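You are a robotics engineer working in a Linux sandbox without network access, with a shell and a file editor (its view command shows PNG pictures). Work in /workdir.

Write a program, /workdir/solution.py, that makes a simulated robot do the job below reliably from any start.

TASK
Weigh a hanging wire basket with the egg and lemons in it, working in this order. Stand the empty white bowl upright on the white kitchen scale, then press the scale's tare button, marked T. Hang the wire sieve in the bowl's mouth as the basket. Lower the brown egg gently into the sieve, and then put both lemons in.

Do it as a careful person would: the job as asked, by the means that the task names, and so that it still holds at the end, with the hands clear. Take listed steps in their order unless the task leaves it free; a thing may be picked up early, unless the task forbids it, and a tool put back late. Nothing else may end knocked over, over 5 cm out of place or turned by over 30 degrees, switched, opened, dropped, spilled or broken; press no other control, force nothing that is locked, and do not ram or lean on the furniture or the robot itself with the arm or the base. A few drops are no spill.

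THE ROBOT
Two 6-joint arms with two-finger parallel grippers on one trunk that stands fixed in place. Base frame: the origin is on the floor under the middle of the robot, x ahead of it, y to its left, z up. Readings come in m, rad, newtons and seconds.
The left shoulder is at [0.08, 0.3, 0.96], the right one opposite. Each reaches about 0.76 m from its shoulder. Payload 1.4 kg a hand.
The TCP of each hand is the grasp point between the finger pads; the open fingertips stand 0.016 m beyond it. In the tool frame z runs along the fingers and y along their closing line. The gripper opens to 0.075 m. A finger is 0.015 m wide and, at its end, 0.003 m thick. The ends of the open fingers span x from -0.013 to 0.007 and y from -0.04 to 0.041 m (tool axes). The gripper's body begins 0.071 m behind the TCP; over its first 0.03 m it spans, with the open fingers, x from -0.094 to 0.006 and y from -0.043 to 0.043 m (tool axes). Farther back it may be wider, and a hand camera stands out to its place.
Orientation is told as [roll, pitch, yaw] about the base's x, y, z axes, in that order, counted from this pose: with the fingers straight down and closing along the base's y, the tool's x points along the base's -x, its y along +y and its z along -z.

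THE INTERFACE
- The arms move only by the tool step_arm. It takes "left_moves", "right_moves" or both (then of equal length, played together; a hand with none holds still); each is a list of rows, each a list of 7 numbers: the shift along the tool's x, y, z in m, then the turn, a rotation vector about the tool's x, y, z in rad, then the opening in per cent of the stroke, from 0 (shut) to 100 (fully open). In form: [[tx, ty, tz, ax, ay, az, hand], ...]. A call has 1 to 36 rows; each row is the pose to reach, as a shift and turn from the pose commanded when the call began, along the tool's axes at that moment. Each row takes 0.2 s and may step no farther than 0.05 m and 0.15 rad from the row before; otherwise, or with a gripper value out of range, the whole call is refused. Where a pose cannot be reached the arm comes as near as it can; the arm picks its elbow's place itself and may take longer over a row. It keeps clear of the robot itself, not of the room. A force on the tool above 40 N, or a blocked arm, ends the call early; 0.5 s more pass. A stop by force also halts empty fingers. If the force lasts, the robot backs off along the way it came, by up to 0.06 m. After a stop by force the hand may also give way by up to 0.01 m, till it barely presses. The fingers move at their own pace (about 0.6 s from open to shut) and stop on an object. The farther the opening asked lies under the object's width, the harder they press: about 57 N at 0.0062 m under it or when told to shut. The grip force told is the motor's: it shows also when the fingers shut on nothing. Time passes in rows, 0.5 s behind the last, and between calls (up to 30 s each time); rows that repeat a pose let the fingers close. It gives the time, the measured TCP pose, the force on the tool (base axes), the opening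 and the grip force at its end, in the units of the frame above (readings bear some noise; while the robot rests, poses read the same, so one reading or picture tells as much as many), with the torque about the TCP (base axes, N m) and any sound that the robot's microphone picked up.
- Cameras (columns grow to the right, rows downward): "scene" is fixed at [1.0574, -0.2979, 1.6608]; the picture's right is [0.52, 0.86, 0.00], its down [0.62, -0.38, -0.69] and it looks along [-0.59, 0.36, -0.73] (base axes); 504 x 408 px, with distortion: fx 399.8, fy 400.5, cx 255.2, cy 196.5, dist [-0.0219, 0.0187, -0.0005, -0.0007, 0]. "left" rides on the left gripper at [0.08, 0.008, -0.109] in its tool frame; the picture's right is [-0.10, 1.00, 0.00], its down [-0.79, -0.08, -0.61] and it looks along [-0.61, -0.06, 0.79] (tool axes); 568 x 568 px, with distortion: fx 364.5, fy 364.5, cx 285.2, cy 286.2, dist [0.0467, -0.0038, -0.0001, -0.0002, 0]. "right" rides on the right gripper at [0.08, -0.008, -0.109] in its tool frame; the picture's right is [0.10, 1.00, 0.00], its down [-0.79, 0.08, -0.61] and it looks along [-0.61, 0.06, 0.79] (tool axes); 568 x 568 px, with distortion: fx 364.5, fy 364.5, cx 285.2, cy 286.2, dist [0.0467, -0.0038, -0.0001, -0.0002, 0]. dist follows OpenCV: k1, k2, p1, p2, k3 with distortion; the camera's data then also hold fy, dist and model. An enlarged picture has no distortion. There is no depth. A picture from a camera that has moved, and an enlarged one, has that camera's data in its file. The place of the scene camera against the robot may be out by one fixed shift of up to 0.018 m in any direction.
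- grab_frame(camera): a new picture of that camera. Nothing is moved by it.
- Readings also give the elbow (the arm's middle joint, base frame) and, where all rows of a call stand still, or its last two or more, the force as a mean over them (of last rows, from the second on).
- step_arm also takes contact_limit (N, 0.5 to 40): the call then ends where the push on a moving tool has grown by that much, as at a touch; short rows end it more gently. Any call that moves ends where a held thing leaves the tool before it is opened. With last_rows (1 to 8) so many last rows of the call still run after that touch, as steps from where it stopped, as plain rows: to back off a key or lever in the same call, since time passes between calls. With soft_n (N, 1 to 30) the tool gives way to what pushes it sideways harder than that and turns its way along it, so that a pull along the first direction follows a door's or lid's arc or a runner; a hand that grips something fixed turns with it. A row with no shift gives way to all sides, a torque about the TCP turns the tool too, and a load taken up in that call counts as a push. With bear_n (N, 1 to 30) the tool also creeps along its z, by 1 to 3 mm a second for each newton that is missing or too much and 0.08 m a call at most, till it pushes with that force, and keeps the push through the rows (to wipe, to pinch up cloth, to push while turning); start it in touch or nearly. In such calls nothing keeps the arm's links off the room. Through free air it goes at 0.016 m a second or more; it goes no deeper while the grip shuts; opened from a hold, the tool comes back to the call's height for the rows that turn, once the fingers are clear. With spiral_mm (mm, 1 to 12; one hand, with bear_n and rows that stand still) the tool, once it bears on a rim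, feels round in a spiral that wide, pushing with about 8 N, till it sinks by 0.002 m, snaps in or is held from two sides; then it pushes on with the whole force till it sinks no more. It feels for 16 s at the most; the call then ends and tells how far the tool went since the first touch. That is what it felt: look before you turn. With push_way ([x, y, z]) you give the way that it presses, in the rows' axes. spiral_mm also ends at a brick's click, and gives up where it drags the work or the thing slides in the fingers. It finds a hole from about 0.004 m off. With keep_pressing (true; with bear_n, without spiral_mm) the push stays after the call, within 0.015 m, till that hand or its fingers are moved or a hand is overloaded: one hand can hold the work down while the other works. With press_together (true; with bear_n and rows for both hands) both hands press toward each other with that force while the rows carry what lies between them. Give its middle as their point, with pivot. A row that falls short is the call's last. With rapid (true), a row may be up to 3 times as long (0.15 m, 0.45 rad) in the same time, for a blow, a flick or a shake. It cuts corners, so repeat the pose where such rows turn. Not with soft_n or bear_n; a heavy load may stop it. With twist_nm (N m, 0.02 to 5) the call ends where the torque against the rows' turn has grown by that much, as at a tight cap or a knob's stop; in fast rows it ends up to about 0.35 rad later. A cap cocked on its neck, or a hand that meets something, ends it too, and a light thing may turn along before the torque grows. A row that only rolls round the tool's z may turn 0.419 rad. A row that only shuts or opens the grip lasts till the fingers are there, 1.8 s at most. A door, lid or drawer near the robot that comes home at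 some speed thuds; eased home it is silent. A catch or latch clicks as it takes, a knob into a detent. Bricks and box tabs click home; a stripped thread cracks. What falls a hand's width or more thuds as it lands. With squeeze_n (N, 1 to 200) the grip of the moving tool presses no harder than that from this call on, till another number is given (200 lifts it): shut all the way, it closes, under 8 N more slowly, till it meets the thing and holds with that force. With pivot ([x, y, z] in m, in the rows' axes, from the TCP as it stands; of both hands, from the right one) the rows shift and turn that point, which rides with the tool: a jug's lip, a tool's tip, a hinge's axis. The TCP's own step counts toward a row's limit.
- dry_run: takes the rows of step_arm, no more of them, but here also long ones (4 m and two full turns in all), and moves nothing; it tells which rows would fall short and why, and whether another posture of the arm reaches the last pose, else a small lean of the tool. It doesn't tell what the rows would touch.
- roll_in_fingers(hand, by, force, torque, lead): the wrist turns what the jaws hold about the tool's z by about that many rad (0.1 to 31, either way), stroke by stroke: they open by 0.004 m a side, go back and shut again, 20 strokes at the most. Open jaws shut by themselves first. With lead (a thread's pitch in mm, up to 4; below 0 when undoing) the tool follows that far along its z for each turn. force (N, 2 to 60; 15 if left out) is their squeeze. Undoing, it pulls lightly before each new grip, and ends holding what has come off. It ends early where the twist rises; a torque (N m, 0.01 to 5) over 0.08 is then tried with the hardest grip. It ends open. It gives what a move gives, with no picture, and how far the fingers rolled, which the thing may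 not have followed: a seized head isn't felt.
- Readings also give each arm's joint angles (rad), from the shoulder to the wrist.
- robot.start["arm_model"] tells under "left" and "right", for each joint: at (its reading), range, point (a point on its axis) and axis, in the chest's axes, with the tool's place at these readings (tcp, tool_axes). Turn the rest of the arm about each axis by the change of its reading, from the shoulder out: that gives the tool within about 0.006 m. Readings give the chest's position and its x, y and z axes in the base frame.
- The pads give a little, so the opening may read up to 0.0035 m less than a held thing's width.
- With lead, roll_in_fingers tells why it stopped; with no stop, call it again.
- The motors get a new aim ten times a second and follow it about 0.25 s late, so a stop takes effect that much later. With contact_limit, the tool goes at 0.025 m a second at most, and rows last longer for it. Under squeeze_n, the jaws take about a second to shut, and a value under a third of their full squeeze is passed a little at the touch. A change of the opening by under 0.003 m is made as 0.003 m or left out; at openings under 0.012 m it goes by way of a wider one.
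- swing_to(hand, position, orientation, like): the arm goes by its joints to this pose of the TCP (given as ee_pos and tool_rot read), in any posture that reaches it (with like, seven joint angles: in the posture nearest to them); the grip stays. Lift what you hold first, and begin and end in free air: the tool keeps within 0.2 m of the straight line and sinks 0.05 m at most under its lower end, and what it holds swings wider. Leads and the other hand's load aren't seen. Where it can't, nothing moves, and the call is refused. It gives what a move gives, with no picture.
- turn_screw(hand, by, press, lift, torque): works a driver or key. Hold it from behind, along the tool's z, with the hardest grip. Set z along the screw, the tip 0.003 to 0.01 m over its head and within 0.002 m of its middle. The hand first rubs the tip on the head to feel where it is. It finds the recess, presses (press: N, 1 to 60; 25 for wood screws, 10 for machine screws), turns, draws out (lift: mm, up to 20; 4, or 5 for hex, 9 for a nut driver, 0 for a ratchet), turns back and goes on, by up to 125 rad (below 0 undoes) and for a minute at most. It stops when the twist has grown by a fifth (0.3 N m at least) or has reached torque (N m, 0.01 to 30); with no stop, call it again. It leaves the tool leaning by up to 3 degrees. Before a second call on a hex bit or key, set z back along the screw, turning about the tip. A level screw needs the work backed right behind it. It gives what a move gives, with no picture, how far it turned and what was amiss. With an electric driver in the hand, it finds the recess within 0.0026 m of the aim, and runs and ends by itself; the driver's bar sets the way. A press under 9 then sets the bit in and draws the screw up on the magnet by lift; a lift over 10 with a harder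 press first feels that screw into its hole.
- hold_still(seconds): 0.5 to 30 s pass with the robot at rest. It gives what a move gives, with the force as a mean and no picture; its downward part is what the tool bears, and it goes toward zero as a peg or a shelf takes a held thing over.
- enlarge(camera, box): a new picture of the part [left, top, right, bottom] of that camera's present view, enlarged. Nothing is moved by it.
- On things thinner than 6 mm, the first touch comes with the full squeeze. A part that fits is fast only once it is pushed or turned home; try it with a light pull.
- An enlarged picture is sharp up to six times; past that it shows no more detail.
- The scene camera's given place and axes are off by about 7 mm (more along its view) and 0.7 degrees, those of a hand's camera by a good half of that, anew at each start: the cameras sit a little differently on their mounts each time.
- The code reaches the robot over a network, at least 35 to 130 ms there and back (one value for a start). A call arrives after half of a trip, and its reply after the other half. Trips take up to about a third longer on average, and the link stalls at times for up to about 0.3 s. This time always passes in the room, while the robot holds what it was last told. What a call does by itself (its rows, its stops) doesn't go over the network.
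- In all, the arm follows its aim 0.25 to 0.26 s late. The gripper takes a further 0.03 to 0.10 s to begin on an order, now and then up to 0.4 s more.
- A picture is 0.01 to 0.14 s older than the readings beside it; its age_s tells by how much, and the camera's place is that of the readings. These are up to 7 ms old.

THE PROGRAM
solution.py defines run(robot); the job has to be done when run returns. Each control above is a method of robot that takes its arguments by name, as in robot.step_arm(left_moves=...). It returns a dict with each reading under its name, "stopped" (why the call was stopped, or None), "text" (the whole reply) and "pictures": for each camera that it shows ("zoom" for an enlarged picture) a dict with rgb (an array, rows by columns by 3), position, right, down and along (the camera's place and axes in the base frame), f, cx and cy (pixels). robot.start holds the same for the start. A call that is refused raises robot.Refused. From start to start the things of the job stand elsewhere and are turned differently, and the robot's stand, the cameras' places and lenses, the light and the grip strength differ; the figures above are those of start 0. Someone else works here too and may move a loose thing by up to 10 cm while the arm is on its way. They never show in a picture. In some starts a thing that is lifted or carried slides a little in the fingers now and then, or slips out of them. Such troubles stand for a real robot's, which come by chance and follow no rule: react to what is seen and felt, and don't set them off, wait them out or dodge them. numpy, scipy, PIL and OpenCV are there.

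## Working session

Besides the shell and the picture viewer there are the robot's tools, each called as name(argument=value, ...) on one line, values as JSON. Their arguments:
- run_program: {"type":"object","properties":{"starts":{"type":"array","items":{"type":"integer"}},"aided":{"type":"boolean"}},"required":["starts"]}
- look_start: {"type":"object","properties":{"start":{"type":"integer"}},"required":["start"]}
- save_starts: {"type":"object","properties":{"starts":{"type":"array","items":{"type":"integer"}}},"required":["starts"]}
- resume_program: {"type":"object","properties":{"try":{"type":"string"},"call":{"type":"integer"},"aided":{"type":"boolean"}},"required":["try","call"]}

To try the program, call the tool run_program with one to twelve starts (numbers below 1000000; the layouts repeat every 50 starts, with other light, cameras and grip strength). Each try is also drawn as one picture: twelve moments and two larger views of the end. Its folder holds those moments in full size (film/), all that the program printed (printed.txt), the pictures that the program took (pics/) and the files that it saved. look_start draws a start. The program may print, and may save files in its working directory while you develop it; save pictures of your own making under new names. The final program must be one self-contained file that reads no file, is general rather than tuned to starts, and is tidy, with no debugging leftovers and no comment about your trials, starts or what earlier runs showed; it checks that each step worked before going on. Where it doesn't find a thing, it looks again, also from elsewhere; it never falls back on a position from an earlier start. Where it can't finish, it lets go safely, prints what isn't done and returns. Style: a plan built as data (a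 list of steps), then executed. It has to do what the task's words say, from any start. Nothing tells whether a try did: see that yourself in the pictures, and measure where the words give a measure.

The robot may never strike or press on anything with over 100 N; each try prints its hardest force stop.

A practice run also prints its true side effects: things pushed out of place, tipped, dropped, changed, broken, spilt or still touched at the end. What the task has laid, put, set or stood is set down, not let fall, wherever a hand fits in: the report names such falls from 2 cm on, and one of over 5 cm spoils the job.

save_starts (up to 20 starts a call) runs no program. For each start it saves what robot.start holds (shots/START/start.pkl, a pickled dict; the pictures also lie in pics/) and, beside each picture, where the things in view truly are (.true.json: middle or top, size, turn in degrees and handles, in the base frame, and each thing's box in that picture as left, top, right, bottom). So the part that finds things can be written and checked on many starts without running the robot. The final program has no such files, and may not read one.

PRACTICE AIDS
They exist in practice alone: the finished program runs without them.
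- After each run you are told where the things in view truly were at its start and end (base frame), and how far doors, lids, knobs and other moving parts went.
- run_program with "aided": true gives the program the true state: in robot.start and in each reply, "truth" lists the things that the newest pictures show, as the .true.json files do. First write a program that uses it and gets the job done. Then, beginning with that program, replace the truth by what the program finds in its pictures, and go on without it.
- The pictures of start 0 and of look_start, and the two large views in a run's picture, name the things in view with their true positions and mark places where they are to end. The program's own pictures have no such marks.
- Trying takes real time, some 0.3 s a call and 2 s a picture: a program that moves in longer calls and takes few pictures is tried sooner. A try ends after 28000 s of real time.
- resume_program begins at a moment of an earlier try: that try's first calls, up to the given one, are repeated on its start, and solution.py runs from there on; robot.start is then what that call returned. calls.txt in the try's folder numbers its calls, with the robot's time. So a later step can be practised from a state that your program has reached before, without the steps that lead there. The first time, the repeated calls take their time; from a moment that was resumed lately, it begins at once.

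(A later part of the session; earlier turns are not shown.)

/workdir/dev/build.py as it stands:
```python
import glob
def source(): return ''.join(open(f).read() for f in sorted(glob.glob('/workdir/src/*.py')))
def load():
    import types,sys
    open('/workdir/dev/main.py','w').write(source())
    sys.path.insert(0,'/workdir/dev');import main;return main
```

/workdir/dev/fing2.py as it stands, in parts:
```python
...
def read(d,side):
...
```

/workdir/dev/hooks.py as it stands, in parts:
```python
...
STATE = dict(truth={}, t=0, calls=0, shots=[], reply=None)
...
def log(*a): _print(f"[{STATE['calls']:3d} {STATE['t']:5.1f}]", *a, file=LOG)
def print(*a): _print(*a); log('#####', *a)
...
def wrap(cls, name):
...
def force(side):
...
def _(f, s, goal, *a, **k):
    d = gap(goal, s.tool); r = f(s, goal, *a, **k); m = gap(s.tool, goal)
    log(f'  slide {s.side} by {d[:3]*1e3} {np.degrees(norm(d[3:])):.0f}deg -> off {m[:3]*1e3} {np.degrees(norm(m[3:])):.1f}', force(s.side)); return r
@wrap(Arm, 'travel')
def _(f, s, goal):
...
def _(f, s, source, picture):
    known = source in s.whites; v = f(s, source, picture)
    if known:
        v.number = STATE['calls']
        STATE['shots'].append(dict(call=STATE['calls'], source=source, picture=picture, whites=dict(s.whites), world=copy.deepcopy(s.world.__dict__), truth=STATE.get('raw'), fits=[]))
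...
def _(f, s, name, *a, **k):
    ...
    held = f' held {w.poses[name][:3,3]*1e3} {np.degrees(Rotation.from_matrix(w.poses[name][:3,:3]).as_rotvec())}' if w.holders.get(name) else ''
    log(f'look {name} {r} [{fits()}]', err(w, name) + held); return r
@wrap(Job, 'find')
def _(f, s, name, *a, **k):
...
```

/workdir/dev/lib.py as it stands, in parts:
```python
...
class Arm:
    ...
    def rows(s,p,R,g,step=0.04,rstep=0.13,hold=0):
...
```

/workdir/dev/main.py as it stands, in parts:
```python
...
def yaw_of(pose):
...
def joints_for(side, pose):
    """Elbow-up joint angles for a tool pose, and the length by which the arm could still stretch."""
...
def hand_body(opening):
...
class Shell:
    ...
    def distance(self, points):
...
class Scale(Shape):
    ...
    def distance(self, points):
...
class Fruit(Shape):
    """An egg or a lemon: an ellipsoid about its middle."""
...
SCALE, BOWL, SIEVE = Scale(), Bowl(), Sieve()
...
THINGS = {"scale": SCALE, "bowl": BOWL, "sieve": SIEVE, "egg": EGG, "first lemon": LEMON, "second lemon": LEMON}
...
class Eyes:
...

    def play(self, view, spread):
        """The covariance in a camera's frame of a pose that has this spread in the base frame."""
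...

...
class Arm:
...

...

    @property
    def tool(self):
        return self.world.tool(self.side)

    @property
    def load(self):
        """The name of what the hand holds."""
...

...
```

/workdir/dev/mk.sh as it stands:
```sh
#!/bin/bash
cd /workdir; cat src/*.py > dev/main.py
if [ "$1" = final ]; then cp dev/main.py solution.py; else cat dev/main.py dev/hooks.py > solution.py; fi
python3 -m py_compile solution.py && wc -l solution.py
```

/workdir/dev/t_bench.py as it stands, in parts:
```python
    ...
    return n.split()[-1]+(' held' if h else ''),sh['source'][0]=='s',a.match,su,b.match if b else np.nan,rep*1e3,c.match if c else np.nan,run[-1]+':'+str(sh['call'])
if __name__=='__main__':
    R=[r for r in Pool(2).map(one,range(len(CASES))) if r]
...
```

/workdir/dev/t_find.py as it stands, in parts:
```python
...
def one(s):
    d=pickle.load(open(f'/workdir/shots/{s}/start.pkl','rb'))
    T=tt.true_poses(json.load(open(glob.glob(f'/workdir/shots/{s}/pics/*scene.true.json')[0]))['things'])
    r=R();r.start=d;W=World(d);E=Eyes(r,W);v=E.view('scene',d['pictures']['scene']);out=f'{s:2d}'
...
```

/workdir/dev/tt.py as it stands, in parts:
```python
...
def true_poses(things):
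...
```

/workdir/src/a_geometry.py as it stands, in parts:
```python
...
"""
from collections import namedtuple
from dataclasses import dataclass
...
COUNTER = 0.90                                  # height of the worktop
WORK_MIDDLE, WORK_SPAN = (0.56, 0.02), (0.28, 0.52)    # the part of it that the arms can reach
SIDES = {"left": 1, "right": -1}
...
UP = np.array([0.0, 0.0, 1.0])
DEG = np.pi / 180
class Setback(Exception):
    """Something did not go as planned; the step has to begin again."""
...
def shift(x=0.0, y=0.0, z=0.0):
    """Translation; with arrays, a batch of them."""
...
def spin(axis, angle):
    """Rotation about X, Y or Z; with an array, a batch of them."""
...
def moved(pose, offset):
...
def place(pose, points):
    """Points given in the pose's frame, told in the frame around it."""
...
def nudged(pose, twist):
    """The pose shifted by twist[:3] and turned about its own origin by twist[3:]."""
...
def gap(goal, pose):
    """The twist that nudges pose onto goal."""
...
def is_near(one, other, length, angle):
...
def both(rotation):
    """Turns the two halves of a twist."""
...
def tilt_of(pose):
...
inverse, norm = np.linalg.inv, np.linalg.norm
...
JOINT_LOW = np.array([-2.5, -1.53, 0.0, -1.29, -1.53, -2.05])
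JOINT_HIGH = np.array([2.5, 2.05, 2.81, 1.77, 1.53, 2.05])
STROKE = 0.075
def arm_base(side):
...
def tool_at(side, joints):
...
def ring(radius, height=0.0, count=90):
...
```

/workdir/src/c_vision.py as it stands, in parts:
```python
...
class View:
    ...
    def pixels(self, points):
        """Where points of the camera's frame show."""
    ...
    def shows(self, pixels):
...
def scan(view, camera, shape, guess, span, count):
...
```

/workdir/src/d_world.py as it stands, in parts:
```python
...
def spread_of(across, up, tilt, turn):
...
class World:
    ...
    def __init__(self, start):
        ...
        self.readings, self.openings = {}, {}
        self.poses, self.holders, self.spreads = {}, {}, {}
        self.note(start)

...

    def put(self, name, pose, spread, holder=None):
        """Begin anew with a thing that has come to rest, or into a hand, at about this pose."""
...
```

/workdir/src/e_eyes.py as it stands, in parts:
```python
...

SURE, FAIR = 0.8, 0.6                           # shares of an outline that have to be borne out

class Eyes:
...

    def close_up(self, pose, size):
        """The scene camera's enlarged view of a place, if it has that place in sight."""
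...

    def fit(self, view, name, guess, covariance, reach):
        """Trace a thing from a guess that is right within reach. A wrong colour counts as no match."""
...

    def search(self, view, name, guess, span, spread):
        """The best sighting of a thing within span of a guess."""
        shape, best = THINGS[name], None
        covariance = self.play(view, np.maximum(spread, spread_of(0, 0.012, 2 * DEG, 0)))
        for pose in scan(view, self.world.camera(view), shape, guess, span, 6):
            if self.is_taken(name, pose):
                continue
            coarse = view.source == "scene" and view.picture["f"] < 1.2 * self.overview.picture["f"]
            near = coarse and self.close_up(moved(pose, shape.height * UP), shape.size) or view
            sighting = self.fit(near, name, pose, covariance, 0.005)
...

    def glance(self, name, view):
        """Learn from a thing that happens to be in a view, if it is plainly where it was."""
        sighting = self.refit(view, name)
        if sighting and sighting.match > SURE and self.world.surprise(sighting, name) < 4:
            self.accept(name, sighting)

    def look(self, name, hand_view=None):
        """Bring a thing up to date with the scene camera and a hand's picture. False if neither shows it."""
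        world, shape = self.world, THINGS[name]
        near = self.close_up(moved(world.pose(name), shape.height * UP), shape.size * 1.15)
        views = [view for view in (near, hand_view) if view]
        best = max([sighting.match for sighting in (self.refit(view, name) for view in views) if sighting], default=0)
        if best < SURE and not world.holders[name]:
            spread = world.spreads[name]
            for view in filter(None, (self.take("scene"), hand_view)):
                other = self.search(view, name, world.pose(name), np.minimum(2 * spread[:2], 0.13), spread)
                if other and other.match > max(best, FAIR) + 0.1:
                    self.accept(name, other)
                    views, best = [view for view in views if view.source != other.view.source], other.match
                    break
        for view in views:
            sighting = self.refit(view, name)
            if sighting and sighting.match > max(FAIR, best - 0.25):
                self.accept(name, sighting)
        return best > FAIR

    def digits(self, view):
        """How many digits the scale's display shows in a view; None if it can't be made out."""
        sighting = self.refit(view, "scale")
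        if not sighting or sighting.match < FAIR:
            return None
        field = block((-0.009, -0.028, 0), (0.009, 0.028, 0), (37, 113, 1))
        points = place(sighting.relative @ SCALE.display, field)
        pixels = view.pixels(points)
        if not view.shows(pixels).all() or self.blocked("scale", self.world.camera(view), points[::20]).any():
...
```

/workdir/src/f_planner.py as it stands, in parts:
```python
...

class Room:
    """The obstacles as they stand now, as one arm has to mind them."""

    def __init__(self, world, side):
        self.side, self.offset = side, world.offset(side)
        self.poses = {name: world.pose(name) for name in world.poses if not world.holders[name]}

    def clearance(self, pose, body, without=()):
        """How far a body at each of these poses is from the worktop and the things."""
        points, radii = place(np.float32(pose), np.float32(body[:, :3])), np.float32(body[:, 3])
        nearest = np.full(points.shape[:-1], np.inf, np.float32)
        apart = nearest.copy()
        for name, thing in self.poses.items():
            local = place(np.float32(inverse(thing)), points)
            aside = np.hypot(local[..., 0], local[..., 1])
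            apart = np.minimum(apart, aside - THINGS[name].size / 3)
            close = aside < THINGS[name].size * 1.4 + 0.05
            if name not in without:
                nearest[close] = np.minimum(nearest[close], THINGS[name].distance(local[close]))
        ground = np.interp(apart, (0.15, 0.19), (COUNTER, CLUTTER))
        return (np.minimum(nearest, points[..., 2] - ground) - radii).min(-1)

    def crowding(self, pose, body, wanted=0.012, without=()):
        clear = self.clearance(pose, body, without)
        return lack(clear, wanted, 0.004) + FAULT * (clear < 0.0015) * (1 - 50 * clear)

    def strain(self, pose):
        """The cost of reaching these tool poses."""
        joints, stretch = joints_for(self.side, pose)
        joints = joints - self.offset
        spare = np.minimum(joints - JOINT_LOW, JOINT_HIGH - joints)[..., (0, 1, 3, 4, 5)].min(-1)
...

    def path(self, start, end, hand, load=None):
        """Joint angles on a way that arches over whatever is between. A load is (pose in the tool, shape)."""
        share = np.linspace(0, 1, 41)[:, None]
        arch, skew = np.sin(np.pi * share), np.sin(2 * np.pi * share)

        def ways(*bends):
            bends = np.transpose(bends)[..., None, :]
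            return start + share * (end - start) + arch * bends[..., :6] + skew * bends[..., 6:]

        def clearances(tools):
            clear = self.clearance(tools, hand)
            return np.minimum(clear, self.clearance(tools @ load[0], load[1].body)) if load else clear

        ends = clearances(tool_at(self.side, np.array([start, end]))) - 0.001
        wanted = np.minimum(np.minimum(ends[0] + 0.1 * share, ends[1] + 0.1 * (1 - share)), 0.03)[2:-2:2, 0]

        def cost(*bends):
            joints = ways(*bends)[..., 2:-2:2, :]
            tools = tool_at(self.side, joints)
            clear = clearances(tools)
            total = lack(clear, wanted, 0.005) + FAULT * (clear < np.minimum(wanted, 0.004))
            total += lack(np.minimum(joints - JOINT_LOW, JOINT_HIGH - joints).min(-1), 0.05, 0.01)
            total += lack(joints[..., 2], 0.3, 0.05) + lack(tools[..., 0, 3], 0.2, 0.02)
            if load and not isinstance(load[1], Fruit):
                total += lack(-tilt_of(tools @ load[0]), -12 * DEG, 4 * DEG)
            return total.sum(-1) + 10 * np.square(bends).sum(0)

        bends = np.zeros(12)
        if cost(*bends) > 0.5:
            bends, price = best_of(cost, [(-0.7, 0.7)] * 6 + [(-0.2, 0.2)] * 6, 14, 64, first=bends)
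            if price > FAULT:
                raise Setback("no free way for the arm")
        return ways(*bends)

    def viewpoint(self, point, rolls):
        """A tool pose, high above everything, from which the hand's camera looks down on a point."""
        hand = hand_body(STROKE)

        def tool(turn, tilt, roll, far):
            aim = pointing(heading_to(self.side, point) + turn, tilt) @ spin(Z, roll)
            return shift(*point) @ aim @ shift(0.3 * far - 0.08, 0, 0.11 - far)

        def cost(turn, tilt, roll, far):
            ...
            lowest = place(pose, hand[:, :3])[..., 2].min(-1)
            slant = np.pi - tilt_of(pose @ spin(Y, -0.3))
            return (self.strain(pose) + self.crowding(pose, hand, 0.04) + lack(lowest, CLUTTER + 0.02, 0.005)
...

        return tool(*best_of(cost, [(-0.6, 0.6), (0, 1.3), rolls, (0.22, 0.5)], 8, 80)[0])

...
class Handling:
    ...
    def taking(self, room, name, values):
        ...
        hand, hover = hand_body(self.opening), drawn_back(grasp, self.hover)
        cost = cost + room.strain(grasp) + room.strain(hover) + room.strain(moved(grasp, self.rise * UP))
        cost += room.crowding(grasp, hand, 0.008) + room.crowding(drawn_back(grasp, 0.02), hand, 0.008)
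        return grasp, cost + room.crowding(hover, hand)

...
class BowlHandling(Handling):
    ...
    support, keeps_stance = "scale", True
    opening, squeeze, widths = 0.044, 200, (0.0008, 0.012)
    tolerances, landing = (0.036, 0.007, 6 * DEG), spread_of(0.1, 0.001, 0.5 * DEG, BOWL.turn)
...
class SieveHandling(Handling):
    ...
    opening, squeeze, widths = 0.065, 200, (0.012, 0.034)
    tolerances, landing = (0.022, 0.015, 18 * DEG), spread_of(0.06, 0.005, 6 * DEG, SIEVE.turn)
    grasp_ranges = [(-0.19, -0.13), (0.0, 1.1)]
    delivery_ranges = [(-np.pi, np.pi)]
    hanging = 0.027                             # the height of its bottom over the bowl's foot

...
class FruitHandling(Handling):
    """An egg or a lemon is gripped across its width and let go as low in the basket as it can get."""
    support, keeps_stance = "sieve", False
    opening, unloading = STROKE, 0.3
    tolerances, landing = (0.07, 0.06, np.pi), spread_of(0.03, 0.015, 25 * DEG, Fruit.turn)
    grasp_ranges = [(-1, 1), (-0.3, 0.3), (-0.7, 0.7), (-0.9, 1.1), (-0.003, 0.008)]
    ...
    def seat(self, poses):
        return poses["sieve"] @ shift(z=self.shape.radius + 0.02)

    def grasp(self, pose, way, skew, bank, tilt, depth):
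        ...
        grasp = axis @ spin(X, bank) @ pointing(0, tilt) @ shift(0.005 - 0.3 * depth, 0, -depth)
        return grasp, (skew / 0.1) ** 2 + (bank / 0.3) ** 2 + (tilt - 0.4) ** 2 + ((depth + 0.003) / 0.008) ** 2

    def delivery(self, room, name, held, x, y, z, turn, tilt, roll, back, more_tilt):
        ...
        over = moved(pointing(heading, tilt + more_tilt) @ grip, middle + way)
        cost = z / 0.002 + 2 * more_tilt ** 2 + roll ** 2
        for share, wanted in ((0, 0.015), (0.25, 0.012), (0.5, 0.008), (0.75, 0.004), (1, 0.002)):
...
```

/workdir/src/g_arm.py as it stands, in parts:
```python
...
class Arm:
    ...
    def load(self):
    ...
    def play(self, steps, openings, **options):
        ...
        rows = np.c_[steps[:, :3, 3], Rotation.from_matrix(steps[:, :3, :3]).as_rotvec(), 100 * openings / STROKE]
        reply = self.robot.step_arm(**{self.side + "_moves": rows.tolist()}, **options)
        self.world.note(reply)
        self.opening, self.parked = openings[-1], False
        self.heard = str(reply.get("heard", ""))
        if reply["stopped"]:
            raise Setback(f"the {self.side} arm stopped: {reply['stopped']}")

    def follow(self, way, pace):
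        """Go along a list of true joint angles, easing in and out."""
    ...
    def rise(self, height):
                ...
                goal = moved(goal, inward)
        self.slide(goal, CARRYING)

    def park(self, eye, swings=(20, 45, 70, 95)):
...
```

```bash
cd /workdir && python3 - <<'E'
def sub(p,a,b,c=1):
    s=open(p).read();assert s.count(a)>=1,(p,a[:60]);open(p,'w').write(s.replace(a,b) if c==0 else s.replace(a,b,c))
def between(p,a,b,new):
    s=open(p).read();i=s.index(a);j=s.index(b,i) if b else len(s);open(p,'w').write(s[:i]+new+s[j:])

# ---- world
p='src/d_world.py'
sub(p,"self.poses, self.holders, self.spreads = {}, {}, {}","self.poses, self.holders, self.spreads = {}, {}, {}\n        self.origins = {}                       # where each thing stood when it was last picked up")

# ---- planner
p='src/f_planner.py'
between(p,"class Room:","    def crowding",'''class Room:
    """The obstacles as they stand now, as one arm has to mind them."""

    def __init__(self, world, side):
        self.side, self.offset = side, world.offset(side)
        self.poses = {name: world.pose(name) for name in world.poses if not world.holders[name]}
        self.open_ground = [*self.poses.items(), *world.origins.items()]

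    def clearances(self, pose, body, without=()):
        """How far a body at each of these poses is from the worktop's clutter, and from each thing."""
        points, radii = place(np.float32(pose), np.float32(body[:, :3])), np.float32(body[:, 3])

        def aside(thing):
            return np.hypot(points[..., 0] - np.float32(thing[0, 3]), points[..., 1] - np.float32(thing[1, 3]))

        apart = np.full(points.shape[:-1], np.inf)
        for name, thing in self.open_ground:
            apart = np.minimum(apart, aside(thing) - THINGS[name].size / 3)
        gaps = [points[..., 2] - np.interp(apart, (0.15, 0.19), (COUNTER, CLUTTER))]
        for name, thing in self.poses.items():
            if name not in without:
                close = aside(thing) < THINGS[name].size * 1.4 + 0.06
                gaps.append(np.full(close.shape, 0.1))
                gaps[-1][close] = THINGS[name].distance(place(np.float32(inverse(thing)), points[close]))
        return np.array([(distances - radii).min(-1) for distances in gaps])

    def clearance(self, pose, body, without=()):
        return self.clearances(pose, body, without).min(0)

''')
between(p,"    def path(","    def viewpoint",'''    def path(self, start, end, hand, load=None):
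        """Joint angles on a way that arches over whatever is between. A load is (pose in the tool, shape)."""
        share, tested = np.linspace(0, 1, 41)[:, None], np.r_[1, 2:39:2, 39]
        arch, skew = np.sin(np.pi * share), np.sin(2 * np.pi * share)

        def ways(*bends):
            bends = np.transpose(bends)[..., None, :]
            return start + share * (end - start) + arch * bends[..., :6] + skew * bends[..., 6:]

        def clearances(tools):
            clear = self.clearances(tools, hand)
            return np.concatenate([clear, self.clearances(tools @ load[0], load[1].body)]) if load else clear

        ends = tool_at(self.side, np.array([start, end]))
        first, last = clearances(ends).T[:, :, None, None]
        run = share[tested, 0] * norm(gap(*ends) * spread_of(1, 1, 0.15, 0.15))

        def margin(slope, most):
            """Each clearance may begin and end as small as it is at the way's ends."""
            return np.minimum(np.minimum(first + slope * run, last + slope * run[::-1]), most)

        def cost(*bends):
            joints = ways(*bends)[..., tested, :]
            tools = tool_at(self.side, joints)
            clear = clearances(tools)
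            total = (lack(clear, margin(0.4, 0.04), 0.006) + FAULT * (clear < margin(0.1, 0.014) - 0.004)).sum(0)
            total += lack(np.minimum(joints - JOINT_LOW, JOINT_HIGH - joints).min(-1), 0.05, 0.01)
            total += lack(joints[..., 2], 0.3, 0.05) + lack(tools[..., 0, 3], 0.2, 0.02)
            if load and not isinstance(load[1], Fruit):
                total += lack(-tilt_of(tools @ load[0]), -12 * DEG, 4 * DEG)
            return total.sum(-1) + 10 * np.square(bends).sum(0)

        bends = np.zeros(12)
        if cost(*bends[:, None]) > 0.5:
            bends, price = best_of(cost, [(-0.7, 0.7)] * 6 + [(-0.25, 0.25)] * 6, 18, 64, first=bends)
            if price > FAULT:
                raise Setback("no free way for the arm")
        return ways(*bends)

''')
sub(p,"shift(0.3 * far - 0.08, 0, 0.11 - far)","shift(0.36 * far - 0.08, 0, 0.11 - far)")
sub(p,"spin(Y, -0.3))","spin(Y, -0.35))")
sub(p,"(0.22, 0.5)], 8, 80)","(0.28, 0.5)], 8, 80)")
sub(p,"""        cost = cost + room.strain(grasp) + room.strain(hover) + room.strain(moved(grasp, self.rise * UP))
""","""        cost = cost + room.strain(grasp) + room.strain(hover) + room.strain(moved(grasp, self.rise * UP))
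        cost += (norm(grasp[..., :3, 3] - arm_base(room.side), axis=-1) / 0.22) ** 2
""")
sub(p,"0.044, 200, (0.0008, 0.012)","0.044, 200, (0.002, 0.017)")
sub(p,"hanging = 0.027 ","hanging = 0.036 ")
sub(p,"tolerances, landing = (0.022, 0.015, 18 * DEG), spread_of(0.06, 0.005, 6 * DEG, SIEVE.turn)","tolerances, landing = (0.025, 0.015, 18 * DEG), spread_of(0.06, 0.005, 6 * DEG, SIEVE.turn)")
sub(p,"(tilt - 0.4) ** 2 + ((depth","4 * (tilt - 0.35) ** 2 + ((depth")
sub(p,"cost = z / 0.002 + 2 * more_tilt ** 2 + roll ** 2","cost = (z - 0.3 * np.hypot(x, y)) / 0.002 + 2 * more_tilt ** 2 + roll ** 2")
sub(p,'"""An egg or a lemon is gripped across its width and let go as low in the basket as it can get."""','"""An egg or a lemon is gripped across its width, and let go low in the basket, leaving room for the next."""')
sub(p,"shift(z=self.shape.radius + 0.02)","shift(z=self.shape.radius + 0.008)")
sub(p,"spread_of(0.03, 0.015, 25 * DEG, Fruit.turn)","spread_of(0.03, 0.006, 20 * DEG, Fruit.turn)")

# ---- eyes
p='src/e_eyes.py'
sub(p,"SURE, FAIR = 0.8, 0.6 ","SURE, FAIR = 0.7, 0.55")
between(p,"    def close_up","    def fit(",'''    def close_up(self, name, size):
        """The scene camera's enlarged view of a thing's place; None if that is hidden or out of sight."""
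        shape, whole = THINGS[name], np.array(self.overview.hidden.shape[::-1])
        relative = inverse(self.world.camera(self.overview)) @ self.world.pose(name)
        around = place(relative, np.r_[ring(size / 2, shape.height), ring(size / 4, shape.height)])
        if self.view("scene", self.overview.picture).shows(self.overview.pixels(around)).mean() < 0.15:
            return None
        point = around.mean(0)
        half = whole * np.clip(size * self.overview.picture["f"] / point[2] / whole[1], 0.085, 0.5)
        middle = np.clip(self.overview.pixels(point), half, whole - half)
        box = [int(edge) for edge in (*(middle - half), *(middle + half))]
        return self.view("scene", self.robot.enlarge(camera="scene", box=box)["pictures"]["zoom"])

    def blocked(self, name, camera, points):
        """Which points of a thing, given in a camera's frame, lie behind another thing or before its twin."""
        hidden = np.zeros(len(points), bool)
        for other in self.world.poses.keys() - {name}:
            nearer = np.arange(-0.1 if THINGS[other] is THINGS[name] else 0.008, 0.25, 0.005)[:, None, None]
            rays = points * (1 - np.minimum(nearer / norm(points, axis=1, keepdims=True), 1))
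            hidden |= THINGS[other].distance(place(inverse(self.world.pose(other)) @ camera, rays)).min(0) < 0.002
        return hidden

''')
between(p,"    def search(","    def put(",'''    def search(self, view, name, guess, span, spread):
        """The best sighting of a thing within span of a guess, if there is a fair one."""
        covariance = self.play(view, np.maximum(spread, spread_of(0, 0.012, 2 * DEG, 0)))
        poses = scan(view, self.world.camera(view), THINGS[name], guess, span, 6)
        sightings = [self.fit(view, name, pose, covariance, 0.006) for pose in poses if not self.is_taken(name, pose)]
        return max((sighting for sighting in sightings if sighting.shown > 0.4 and sighting.match > FAIR),
                   key=lambda sighting: sighting.match + 0.2 * sighting.shown, default=None)

''')
between(p,"    def glance(","    def digits(",'''    def glance(self, name, view):
        """Whether a view plainly shows a thing where it was; if so, learn from it."""
        sighting = self.refit(view, name)
        plain = bool(sighting) and sighting.match > SURE and self.world.surprise(sighting, name) < 4
        if plain:
            self.accept(name, sighting)
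        return plain

    def look(self, name, hand_view=None):
        """Bring a thing up to date with a hand's picture and the scene camera.

        Gives the share of its outline that the better view bears out, or None if its place is hidden.
        """
        world, size = self.world, THINGS[name].size
        if hand_view and name in self.known_to_scene and self.glance(name, hand_view):
            return 1.0
        views = list(filter(None, (self.close_up(name, 1.15 * size), hand_view)))
        best = max((sighting.match for sighting in (self.refit(view, name) for view in views) if sighting), default=None)
        if best is not None and best < SURE and not world.holders[name]:
            spread = world.spreads[name]
            span = np.minimum(2 * spread[:2], 0.13)
            for view in filter(None, (self.close_up(name, size + span[0]), hand_view)):
                other = self.search(view, name, world.pose(name), span, spread)
                if other and other.match > best + 0.1:
                    self.accept(name, other)
                    views, best = [view for view in views if view.source != other.view.source], other.match
                    break
        for view in views:
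            sighting = self.refit(view, name)
            if sighting and sighting.match > max(FAIR, (best or 0) - 0.25):
                self.accept(name, sighting)
        return best

''')

# ---- arm
p='src/g_arm.py'
sub(p,'''        reply = self.robot.step_arm(**{self.side + "_moves": rows.tolist()}, **options)
''','''        try:
            reply = self.robot.step_arm(**{self.side + "_moves": rows.tolist()}, **options)
        except self.robot.Refused as refusal:
            raise Setback(f"a move of the {self.side} arm was refused: {refusal}") from None
''')
sub(p,'''        if reply["stopped"]:
''','''        if reply["stopped"]:
            if "left the tool" in reply["stopped"]:
                self.world.forget(self.load)
''')
sub(p,'''        self.slide(goal, CARRYING)
''','''        if not is_near(goal, self.tool, 0.003, 1):
            self.slide(goal, CARRYING)
''')
E
cat > src/h_job.py <<'E'


# ---------------------------------------------------------------- the job

IN_HAND = np.array([0.005, 0.002, 0.005, 3 * DEG, 7 * DEG, 3 * DEG])    # how a thing may shift in the fingers
ANY_ROLL = (-1.6, 1.6)


class Job:
    """The robot's skills for this job, and the tests of whether each part of it holds."""

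    def __init__(self, robot):
        self.world = World(robot.start)
        self.eyes = Eyes(robot, self.world)
        self.arms = {side: Arm(robot, self.world, side) for side in SIDES}
        self.calibrated = self.tared = self.finished = False
        self.grips = {}                         # the tool's pose at which each thing was picked up
        self.sags = {}                          # how each thing's weight bent the arm, in the thing's frame

    # ---- knowing where things are

    def park(self, but=None):
        for side, arm in self.arms.items():
            if side != but and not arm.load:
                arm.park(self.eyes.overview.told[:3, 3])

    def view_from_above(self, point, side=None, rolls=ANY_ROLL):
        side = side or min(SIDES, key=lambda side: norm(point - arm_base(side)))
        self.park(but=side)
        self.arms[side].travel(Room(self.world, side).viewpoint(point, rolls))
        return self.eyes.take(side)

    def carried_by(self, support):
        return [name for name in HANDLING if HANDLING[name].support == support and self.is_placed(name)]

    def lose(self, name):
        """Give up the place of a thing and of all that rests on it."""
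        for other in self.carried_by(name):
            self.lose(other)
        self.world.forget(name)

    def check(self, name, hand_view=None, may_be_hidden=True):
        """Look at a thing again. One that is missing has to be searched for."""
        match = self.eyes.look(name, hand_view)
        if not (may_be_hidden if match is None else match > FAIR):
            self.lose(name)
            raise Setback(f"the {name} is not where it was")

    def review(self, *names):
        """With the arms out of the way, look again at these things and at all that still wait for their turn."""
        self.park()
        view = self.eyes.take("scene")
        for name in THINGS:
            if (name in names or name in HANDLING and not self.is_placed(name)) and not self.eyes.glance(name, view):
                self.check(name)

    def places(self, name):
        """Where a thing may be, each as a guess, a span around it and the spread of such a pose."""
        shape, top = THINGS[name], shift(*WORK_MIDDLE, COUNTER)
        if name not in self.grips:
            return [(top @ shape.stance, WORK_SPAN, spread_of(0.1, shape.slack, shape.wobble, shape.turn))]
        loose = spread_of(0.1, 0.03, 12 * DEG, shape.turn)
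        places = [(top @ stance, WORK_SPAN, loose) for stance in (shape.stance, *shape.leanings)]
        if HANDLING[name].support in self.world.poses:
            places.insert(0, (HANDLING[name].seat(self.world.poses), (0.06, 0.06), loose))
        return places

    def lookouts(self):
        """Views of the worktop: the scene camera's, then the hands' from several places."""
        self.park()
        yield self.eyes.take("scene")
        for along, across in ((0, 0), (-0.5, -0.4), (-0.5, 0.4), (0.3, -0.4), (0.3, 0.4), (-0.4, 0), (-0.2, 0.7)):
            yield self.view_from_above(np.r_[np.add(WORK_MIDDLE, np.multiply(WORK_SPAN, (along, across))), COUNTER])

    def find(self, name):
        for view in self.lookouts():
            sightings = [(self.eyes.search(view, name, *place), place[2]) for place in self.places(name)]
            sightings = [pair for pair in sightings if pair[0]]
            if sightings:
                sighting, spread = max(sightings, key=lambda pair: pair[0].match)
                self.eyes.put(name, sighting.guess, spread)
                if (self.eyes.look(name, view if view.source in SIDES else None) or 0) > SURE:
                    return
                self.world.forget(name)
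        raise Setback(f"the {name} is nowhere to be seen")

    def survey(self):
        """Find what is missing. The first time, let each hand look at the scale to calibrate its arm."""
        for name in THINGS:
            if name not in self.world.poses:
                self.find(name)
                if name in self.grips:
                    for rolls in ((-1.6, -0.5), (0.5, 1.6)):
                        self.check(name, self.view_from_above(self.world.pose(name)[:3, 3], rolls=rolls))
        if not self.calibrated:
            for side in SIDES:
                for roll in (-1.1, 0, 1.1):
                    view = self.view_from_above(self.world.pose("scale")[:3, 3], side, (roll, roll))
                    self.check("scale", view)
                    for name in HANDLING:
                        self.eyes.glance(name, view)
            self.calibrated = True

    def knows_all(self):
        return self.calibrated and len(self.world.poses) == len(THINGS)

    # ---- moving things

    def cheapest(self, plan):
        """The arm that can do something best, with its plan; the other one is parked."""
        plans = {side: plan(Room(self.world, side)) for side in SIDES}
        side = min(plans, key=lambda side: plans[side].price)
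        if plans[side].price > FAULT:
            raise Setback("neither arm can get there")
        self.park(but=side)
        return self.arms[side], plans[side]

    def close_in(self, arm, name, holds):
        """Take the tool through poses given in a thing's frame, checking at each that the thing has stayed."""
        for hold, tolerance in holds:
            before = self.world.pose(name)
            arm.settle(before @ hold, tolerance)
            self.check(name, self.eyes.take(arm.side))
            if not is_near(before, self.world.pose(name), 0.012, 20 * DEG):
                raise Setback(f"the {name} has moved")

    def reach_for(self, name):
        """Put the open fingers of the better arm around a thing, following it if it is moved meanwhile."""
        world, handling = self.world, HANDLING[name]
        arm, grasp = self.cheapest(lambda room: handling.plan_grasp(room, name))
        arm.set_fingers(handling.opening)
        for _ in range(4):
            arm.travel(drawn_back(grasp.tool, handling.hover))
            self.check(name, self.eyes.take(arm.side))
            grasp = handling.plan_grasp(Room(world, arm.side), name, grasp)
            if grasp.price < FAULT and is_near(drawn_back(grasp.tool, handling.hover), arm.tool, 0.02, 20 * DEG):
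                hold = inverse(world.pose(name)) @ grasp.tool
                arm.settle(drawn_back(grasp.tool, handling.hover), 0.005, tries=1)
                self.close_in(arm, name, [(drawn_back(hold, 0.035), 0.003)])
                arm.slide(drawn_back(world.pose(name) @ hold, 0.012))
                self.close_in(arm, name, [(hold, 0.0015)])
                return arm
            if grasp.price > FAULT:
                break
        raise Setback(f"there is no free grip on the {name}")

    def pick_up(self, arm, name):
        world, handling = self.world, HANDLING[name]
        world.origins[name], self.grips[name], self.finished = world.pose(name), arm.tool, False
        arm.set_fingers(0, rows=8, squeeze_n=handling.squeeze)
        if not handling.widths[0] < world.openings[arm.side] < handling.widths[1]:
            raise Setback(f"the fingers have missed the {name}")
        self.eyes.put(name, world.pose(name), IN_HAND, arm.side)
        self.tared &= name != "bowl"
        lifted = moved(arm.tool, handling.rise * UP)
        arm.slide(lifted)
        self.sags[name] = both(world.pose(name)).T @ gap(arm.tool, lifted)
        arm.settle(lifted, 0.004, tries=1)
        self.check_hold(arm)

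    def check_hold(self, arm):
        """Make sure that a thing is still in the fingers, and measure how it sits there. Gives the hand's view."""
        name, view = arm.load, self.eyes.take(arm.side)
        if not HANDLING[name].widths[0] < self.world.openings[arm.side] < HANDLING[name].widths[1]:
            raise Setback(f"the {name} has slipped")
        self.eyes.put(name, self.world.pose(name), IN_HAND, arm.side)
        self.eyes.look(name, view)
        return view

    def carry(self, arm):
        """Bring a thing over its support, following that if it is moved meanwhile. Gives the delivery."""
        world, name, plan = self.world, arm.load, None
        handling = HANDLING[name]
        for _ in range(4):
            earlier, plan = plan, handling.plan_delivery(Room(world, arm.side), name, world.poses[name], plan)
            if plan.price > FAULT:
                break
            if earlier and is_near(plan.over, arm.tool, 0.02, 15 * DEG):
                return plan
            arm.travel(plan.over)
            view = self.check_hold(arm)
            self.check(handling.support, view)
            for other in self.carried_by(handling.support):
                self.eyes.look(other, view)
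        raise Setback(f"there is no free way to the {handling.support}")

    def lower(self, arm, over, down):
        """Bring a held thing down, minding how it sits in the fingers just before it lands."""
        name = arm.load
        goal = down @ self.world.poses[name]
        arm.settle(over, 0.004, tries=2)
        arm.slide(between(over, down, 0.7))
        self.check_hold(arm)
        arm.settle(moved(HANDLING[name].corrected(down, goal, self.world.poses[name]), 0.001 * UP), 0.002, tries=2)

    def let_go(self, arm, over):
        """Hand a thing's weight over to what is under it, open the fingers and draw the hand out."""
        name, pose = arm.load, self.world.pose(arm.load)
        handling = HANDLING[name]
        arm.slide(nudged(moved(arm.tool, -0.001 * UP), handling.unloading * both(pose) @ self.sags[name]))
        self.eyes.put(name, pose, handling.landing)
        arm.opening = self.world.openings[arm.side]
        arm.set_fingers(handling.released(name), rows=6)
        arm.slide(drawn_back(arm.tool, 0.06) if handling.keeps_stance else over)
        arm.rise(CLUTTER + 0.02)
        arm.set_fingers(STROKE)

    def inspect(self, arm, name):
        """See from above where a thing has come to rest, and where it has pushed its neighbours."""
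        world, handling = self.world, HANDLING[name]
        seat = handling.seat(world.poses)
        view = self.view_from_above(seat[:3, 3] + 0.02 * UP, arm.side)
        if not handling.keeps_stance:
            self.check(handling.support, view)
            self.eyes.put(name, moved(world.pose(name), UP * (seat - world.pose(name))[2, 3]), handling.landing)
        self.check(name, view, may_be_hidden=False)
        for other in self.carried_by(handling.support):
            if other != name:
                self.eyes.look(other, view)

    def put(self, name):
        """Move a thing onto its support, and see that it stays there."""
        self.review(HANDLING[name].support)
        if self.is_placed(name):
            return
        arm = self.reach_for(name)
        self.pick_up(arm, name)
        plan = self.carry(arm)
        self.lower(arm, plan.over, plan.down)
        self.let_go(arm, plan.over)
        self.inspect(arm, name)

    def is_placed(self, name):
        resting = {other for other, holder in self.world.holders.items() if not holder}
        return {name, HANDLING[name].support} <= resting and HANDLING[name].is_seated(self.world.poses, name)

    # ---- the scale

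    def tare(self):
        """Press the tare button until it clicks, and see that the display goes back to zero."""
        world, eyes = self.world, self.eyes
        self.review("scale", "bowl")
        if not self.is_placed("bowl"):
            return
        arm, press = self.cheapest(plan_press)
        hold = inverse(world.pose("scale")) @ press.tool
        arm.travel(drawn_back(press.tool, 0.07))
        arm.set_fingers(0, squeeze_n=20)
        self.close_in(arm, "scale", [(drawn_back(hold, 0.07), 0.01), (drawn_back(moved(hold, 0.02 * UP), 0.02), 0.004),
                                     (moved(hold, 0.02 * UP), 0.003)])
        ready = moved(world.pose("scale") @ hold, 0.006 * UP)
        arm.settle(ready)
        for depth in (0.01, *[0.005] * 8):
            arm.slide(moved(arm.tool, -depth * UP))
            if "click" in arm.heard:
                break
        arm.settle(moved(ready, 0.02 * UP), 0.005, tries=3)
        arm.slide(drawn_back(arm.tool, 0.05))
        arm.set_fingers(STROKE)
        digits = eyes.digits(eyes.take(arm.side))
        if digits is None:
            digits = eyes.digits(self.view_from_above((world.pose("scale") @ SCALE.display)[:3, 3], arm.side, (0, 0)))
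        if digits != 1:
            raise Setback("the display has not gone back to zero")
        self.tared = True

    def is_tared(self):
        return self.tared

    # ---- beginning, ending and getting out of trouble

    def clear_hand(self, arm):
        """Put back what a hand still holds, or else open it and draw it out from among the things."""
        world, name = self.world, arm.load
        if name and world.openings[arm.side] > 0.0015:
            down = HANDLING[name].corrected(self.grips[name], world.origins[name], world.poses[name])
            over = moved(down, HANDLING[name].rise * UP)
            arm.slide(moved(arm.tool, 0.02 * UP))
            arm.travel(over)
            arm.settle(down, 0.002, tries=2)
            self.let_go(arm, over)
            world.forget(name)
        elif not arm.parked:
            world.forget(name)
            arm.opening = world.openings[arm.side]
            arm.set_fingers(min(arm.opening + 0.02, STROKE))
            arm.slide(drawn_back(arm.tool, 0.04))
            arm.rise(CLUTTER + 0.02)
            arm.set_fingers(STROKE)

    def clear_hands(self):
        for arm in self.arms.values():
            self.clear_hand(arm)

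    def are_hands_free(self):
        return all(not arm.load and arm.opening == STROKE and arm.tool[2, 3] > CLUTTER for arm in self.arms.values())

    def finish(self):
        self.review("sieve")
        self.finished = True

    def is_finished(self):
        return self.finished


Step = namedtuple("Step", "words tries do holds things")

PLAN = [
    Step("bring the empty hands above the things", 16, Job.clear_hands, Job.are_hands_free, ()),
    Step("find the things", 8, Job.survey, Job.knows_all, ()),
    Step("stand the bowl on the scale", 5, Job.put, Job.is_placed, ("bowl",)),
    Step("press the tare button", 5, Job.tare, Job.is_tared, ()),
    Step("hang the sieve in the bowl", 5, Job.put, Job.is_placed, ("sieve",)),
    Step("lower the egg into the sieve", 5, Job.put, Job.is_placed, ("egg",)),
    Step("put the first lemon in", 5, Job.put, Job.is_placed, ("first lemon",)),
    Step("put the second lemon in", 5, Job.put, Job.is_placed, ("second lemon",)),
    Step("draw back and look the result over", 5, Job.finish, Job.is_finished, ()),
]


def run(robot):
    """Always do the first step of the plan that does not hold, until all hold or one has failed too often."""
    job, tried = Job(robot), Counter()
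    while True:
        undone = [step for step in PLAN if not step.holds(job, *step.things)]
        if not undone or tried[undone[0]] == undone[0].tries:
            break
        step = undone[0]
        tried[step] += 1
        print(step.words)
        try:
            step.do(job, *step.things)
        except Setback as setback:
            print("setback:", setback)
    with suppress(Setback):
        job.park()
    print("not done: " + "; ".join(step.words for step in undone) if undone else "all done")
E
sed -i 's/^from collections import namedtuple/from collections import Counter, namedtuple\nfrom contextlib import suppress/' src/a_geometry.py; dev/mk.sh
```

```text
1720 solution.py
```

```bash
cd /workdir && python3 - <<'E'
def sub(p,a,b,c=1):
    s=open(p).read();assert s.count(a)>=1,(p,a[:60]);open(p,'w').write(s.replace(a,b,c))
p='src/h_job.py'
sub(p,"        elif not arm.parked:\n","        else:\n")
sub(p,"""        for arm in self.arms.values():
            self.clear_hand(arm)
""","""        for arm in self.arms.values():
            if not arm.is_free:
                self.clear_hand(arm)
""")
sub(p,"all(not arm.load and arm.opening == STROKE and arm.tool[2, 3] > CLUTTER for arm in self.arms.values())","all(arm.is_free for arm in self.arms.values())")
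sub(p,"""        arm.slide(drawn_back(arm.tool, 0.05))
        arm.set_fingers(STROKE)
        digits = eyes.digits(eyes.take(arm.side))
""","""        arm.slide(drawn_back(arm.tool, 0.05))
        arm.set_fingers(STROKE)
        digits = eyes.digits(eyes.take(arm.side))
        arm.rise(CLUTTER + 0.02)
""")
sub('src/g_arm.py','''    def play(self''','''    @property
    def is_free(self):
        """Whether the hand is empty, open and above everything."""
        return not self.load and self.opening == STROKE and self.tool[2, 3] > CLUTTER

    def play(self''')
p='dev/hooks.py'
sub(p,"    if known:\n","    if known and picture is not s.overview.picture:\n")
sub(p,"log(f'look {name} {r} [","log(f'look {name} {r and round(r, 2)} [")
s=open(p).read()
s=s.replace("@wrap(Job, 'find')","""@wrap(Room, 'path')
def _(f, s, start, end, hand, load=None):
    q = f(s, start, end, hand, load); T = tool_at(s.side, q)[8:-8]
    c = s.clearance(T, hand).min(); l = s.clearance(T @ load[0], load[1].body).min() if load else 1
    STATE['path'] = f'clr {c*1e3:.0f}/{min(l,.099)*1e3:.0f}'; return q
@wrap(Job, 'find')""").replace("{np.degrees(norm(m[3:])):.1f}', force(s.side))\n@wrap(Arm, 'set_f","{np.degrees(norm(m[3:])):.1f}', STATE['path'], force(s.side))\n@wrap(Arm, 'set_f")
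open(p,'w').write(s)
E
cat > dev/t_plan.py <<'E'
import build;M=build.load()
from main import *
import pickle,lib,json,time,glob,tt,sys
from multiprocessing import Pool
np.set_printoptions(suppress=True,linewidth=170,precision=0)
def one(s):
    d=pickle.load(open(f'/workdir/shots/{s}/start.pkl','rb'))
    T=tt.true_poses(json.load(open(glob.glob(f'/workdir/shots/{s}/pics/*scene.true.json')[0]))['things'])
    if len(T)<6: return f'{s} incomplete'
    W=World(d);out=f"{s:2d} {T['scale'][:2,3]*100}";tm=0
    for n in T:W.put(n,T[n],np.ones(6)*.001)
    for n,h in HANDLING.items():
        t=time.time();P={side:h.plan_grasp(Room(W,side),n) for side in SIDES};side=min(P,key=lambda k:P[k][1]);g=P[side][0]
        park=np.array([45*DEG*SIDES[side],-0.45,1.55,1.4,0,0]);room=Room(W,side)
        def clr(q,hand,held=None):
            Q=tool_at(side,q)[8:-8];c=room.clearance(Q,hand).min()
            return f'{min(c,room.clearance(Q@held,THINGS[n].body).min() if held is not None else 1)*1e3:.0f}'
        try: c1=clr(room.path(park,joints_for(side,drawn_back(g,h.hover))[0],hand_body(h.opening)),hand_body(h.opening))
        except Setback: c1='XX'
        held=inverse(g)@W.pose(n);W.origins[n]=W.pose(n);W.holders[n]=side;room=Room(W,side)
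        over,down,c,_=h.plan_delivery(room,n,held);goal=down@held
        try: c2=clr(room.path(joints_for(side,moved(g,.024*UP))[0],joints_for(side,over)[0],hand_body(.03),(held,THINGS[n])),hand_body(.03),held)
        except Setback: c2='XX'
        tm=max(tm,time.time()-t);W.holders[n]=None;sup=W.pose(h.support);rel=(goal-sup)[:3,3]*1e3
        out+=f" | {side[0]} {P[side].price:.0f} t{180-np.degrees(tilt_of(g)):.0f}>{180-np.degrees(tilt_of(down)):.0f} p{c1}/{c2}"
        if not h.keeps_stance:
            out+=f" r{np.hypot(*rel[:2]):.0f} z{rel[2]:.0f} c{room.clearance(down,hand_body(h.released(n)))*1e3:.0f}"
            goal=shift(*goal[:3,3])@spin(Z,yaw_of(goal))
            if n!='second lemon': goal[2,3]=sup[2,3]+THINGS[n].radius+.005;goal[:2,3]=sup[:2,3]+rel[:2]*1e-3*min(1,28/np.hypot(*rel[:2]))
        if n=='sieve': goal=goal@shift(.005)@spin(Y,-3*DEG)
        W.poses[n]=goal
    return out+f' {tm:.0f}s'
if __name__=='__main__':
    for l in Pool(2).imap(one,map(int,sys.argv[1:])): print(l,flush=True)
E
cd dev; time OMP_NUM_THREADS=1 python3 t_plan.py $(seq 0 19)
```

```text
 0 [56.  1.] | l 5 t33>33 p37/40 | r 5 t48>41 p39/44 | r 18 t11>49 p43/43 r15 z31 c9 | l 34 t18>42 p39/42 r27 z65 c8 | l 34 t18>57 p40/44 r38 z69 c7 16s
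 1 [51.  1.] | l 3 t14>14 p41/38 | r 4 t43>37 p38/42 | r 17 t7>42 p44/41 r19 z31 c8 | l 29 t18>55 p44/41 r38 z62 c7 | l 31 t19>33 p39/53 r33 z62 c7 17s
 2 [56. -4.] | l 6 t41>41 p40/48 | r 4 t42>36 p42/43 | r 17 t11>45 p39/40 r18 z31 c8 | l 34 t18>61 p49/40 r31 z67 c8 | l 39 t18>72 p40/40 r47 z87 c9 17s
 3 [61.  1.] | l 7 t46>46 p44/48 | r 7 t49>42 p40/48 | r 22 t33>58 p41/39 r26 z30 c3 | l 36 t33>64 p40/41 r34 z69 c8 | l 39 t19>52 p41/47 r26 z74 c7 17s
 4 [61. -9.] | l 8 t59>59 p41/41 | r 5 t44>38 p41/52 | r 18 t18>49 p40/44 r14 z29 c8 | r 37 t30>60 p42/41 r31 z71 c9 | l 41 t19>72 p40/40 r31 z79 c7 15s
 5 [61. -4.] | l 7 t52>52 p35/41 | r 6 t49>42 p41/42 | r 19 t17>53 p44/41 r20 z31 c6 | l 36 t21>70 p37/40 r31 z72 c7 | l 39 t19>72 p40/68 r46 z86 c9 14s
 6 [56. -4.] | l 5 t41>41 p42/51 | r 4 t42>36 p42/44 | r 17 t11>45 p39/40 r19 z31 c8 | l 32 t17>63 p42/48 r30 z65 c8 | l 39 t19>71 p41/62 r47 z87 c8 14s
 7 [61.  1.] | l 7 t46>46 p52/41 | r 6 t53>47 p41/57 | r 22 t17>58 p45/44 r26 z33 c4 | r 36 t30>66 p45/40 r30 z64 c5 | l 36 t19>64 p40/44 r32 z71 c7 16s
 8 [56. -4.] | l 6 t41>41 p38/49 | r 4 t42>36 p42/40 | r 17 t11>45 p39/41 r18 z31 c8 | l 33 t17>60 p40/41 r30 z66 c9 | l 37 t19>47 p42/60 r33 z71 c6 16s
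 9 [61. -9.] | l 8 t59>59 p39/51 | r 6 t41>34 p46/55 | r 18 t33>50 p43/68 r15 z28 c7 | r 34 t32>46 p50/40 r29 z63 c7 | l 43 t18>62 p38/58 r42 z84 c7 14s
10 [51. -4.] | l 4 t28>28 p40/44 | r 4 t40>33 p40/51 | r 16 t7>37 p40/40 r22 z31 c8 | l 27 t18>52 p39/50 r37 z58 c7 | l 33 t18>38 p41/63 r31 z65 c7 15s
11 [51. -4.] | l 4 t16>16 p39/40 | r 4 t40>33 p40/55 | r 16 t7>37 p40/41 r24 z31 c7 | l 30 t17>56 p43/40 r31 z59 c7 | l 33 t19>38 p41/44 r35 z70 c8 16s
12 [61.  1.] | l 7 t45>45 p39/41 | r 6 t53>47 p40/57 | r 22 t17>57 p45/41 r24 z31 c4 | l 35 t17>65 p45/40 r32 z70 c7 | l 39 t24>72 p43/68 r48 z86 c9 16s
13 [51. -9.] | l 5 t38>38 p40/38 | r 3 t37>31 p42/58 | r 16 t7>32 p42/39 r20 z30 c8 | l 30 t11>56 p40/40 r37 z61 c7 | l 35 t19>48 p44/51 r31 z71 c7 15s
14 [56. -4.] | l 6 t41>41 p52/46 | r 4 t42>36 p42/40 | r 17 t11>45 p39/41 r17 z30 c8 | l 34 t22>60 p51/41 r31 z66 c8 | l 41 t18>72 p44/50 r47 z88 c8 16s
15 [56. -9.] | l 6 t49>49 p42/47 | r 4 t38>32 p46/41 | r 17 t11>41 p43/41 r19 z31 c8 | l 33 t18>65 p40/40 r30 z66 c7 | l 40 t12>71 p43/62 r46 z85 c8 17s
16 [61.  1.] | l 6 t46>46 p40/48 | r 6 t51>44 p42/43 | r 22 t17>59 p45/43 r27 z31 c2 | l 35 t18>56 p41/40 r27 z61 c5 | l 39 t18>71 p38/65 r47 z86 c8 16s
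17 [61.  1.] | l 6 t46>46 p42/39 | r 6 t53>47 p41/52 | r 22 t17>57 p45/41 r24 z31 c3 | l 35 t18>65 p38/41 r32 z70 c7 | l 39 t18>72 p39/67 r48 z86 c9 13s
18 [61.  1.] | l 7 t46>46 p41/53 | r 6 t50>44 p43/48 | r 22 t20>58 p42/43 r24 z32 c3 | l 35 t36>64 p42/42 r32 z68 c7 | l 39 t25>71 p43/45 r48 z85 c9 16s
19 [56. -4.] | l 5 t41>41 p41/42 | r 4 t42>36 p42/44 | r 17 t11>46 p39/39 r18 z30 c8 | l 33 t18>61 p41/40 r31 z65 c8 | l 37 t19>48 p40/56 r30 z72 c8 15s
real	9m32.524s
user	18m35.938s
sys	0m14.961s
```

View /workdir/start0/pics/000_scene.png

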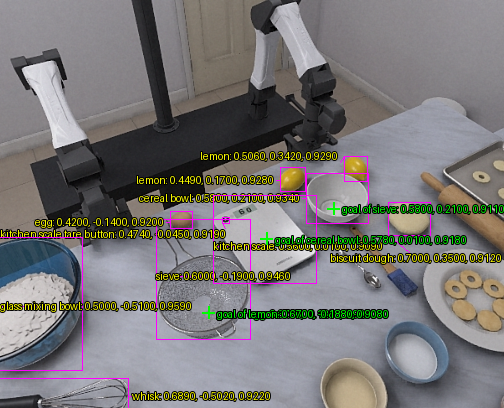

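```bash
cd /workdir; python3 -c "
import json,glob
for t in json.load(open(glob.glob('shots/0/pics/*scene.true.json')[0]))['things']:
    if any(k in t['name'] for k in ('scale','bowl','tare','button')): print({k:v for k,v in t.items() if k!='box'})
"
```

```text
{'name': 'cereal bowl', 'centre': [0.58, 0.21, 0.934], 'size': [0.15, 0.148, 0.068], 'yaw': -180.0, 'tilt': 0, 'foot_top_z': [0.9, 0.968]}
{'name': 'kitchen scale pan', 'top': [0.578, 0.01, 0.918], 'size': [0.146, 0.14], 'yaw': -90.0}
{'name': 'kitchen scale tare button', 'centre': [0.474, -0.045, 0.919], 'handles': [[0.474, -0.045, 0.921]], 'moves': 'slides', 'axis': [0.0, 0.0, -1.0], 'now': -0.0, 'shut_open': [0.0, 0.002]}
{'name': 'glass mixing bowl', 'centre': [0.5, -0.51, 0.959], 'size': [0.261, 0.261, 0.118], 'yaw': -90.0, 'tilt': 0, 'foot_top_z': [0.9, 1.018]}
{'name': 'kitchen scale', 'centre': [0.56, 0.01, 0.909], 'size': [0.17, 0.22, 0.018], 'yaw': -90.0, 'tilt': 0, 'foot_top_z': [0.9, 0.918]}
```

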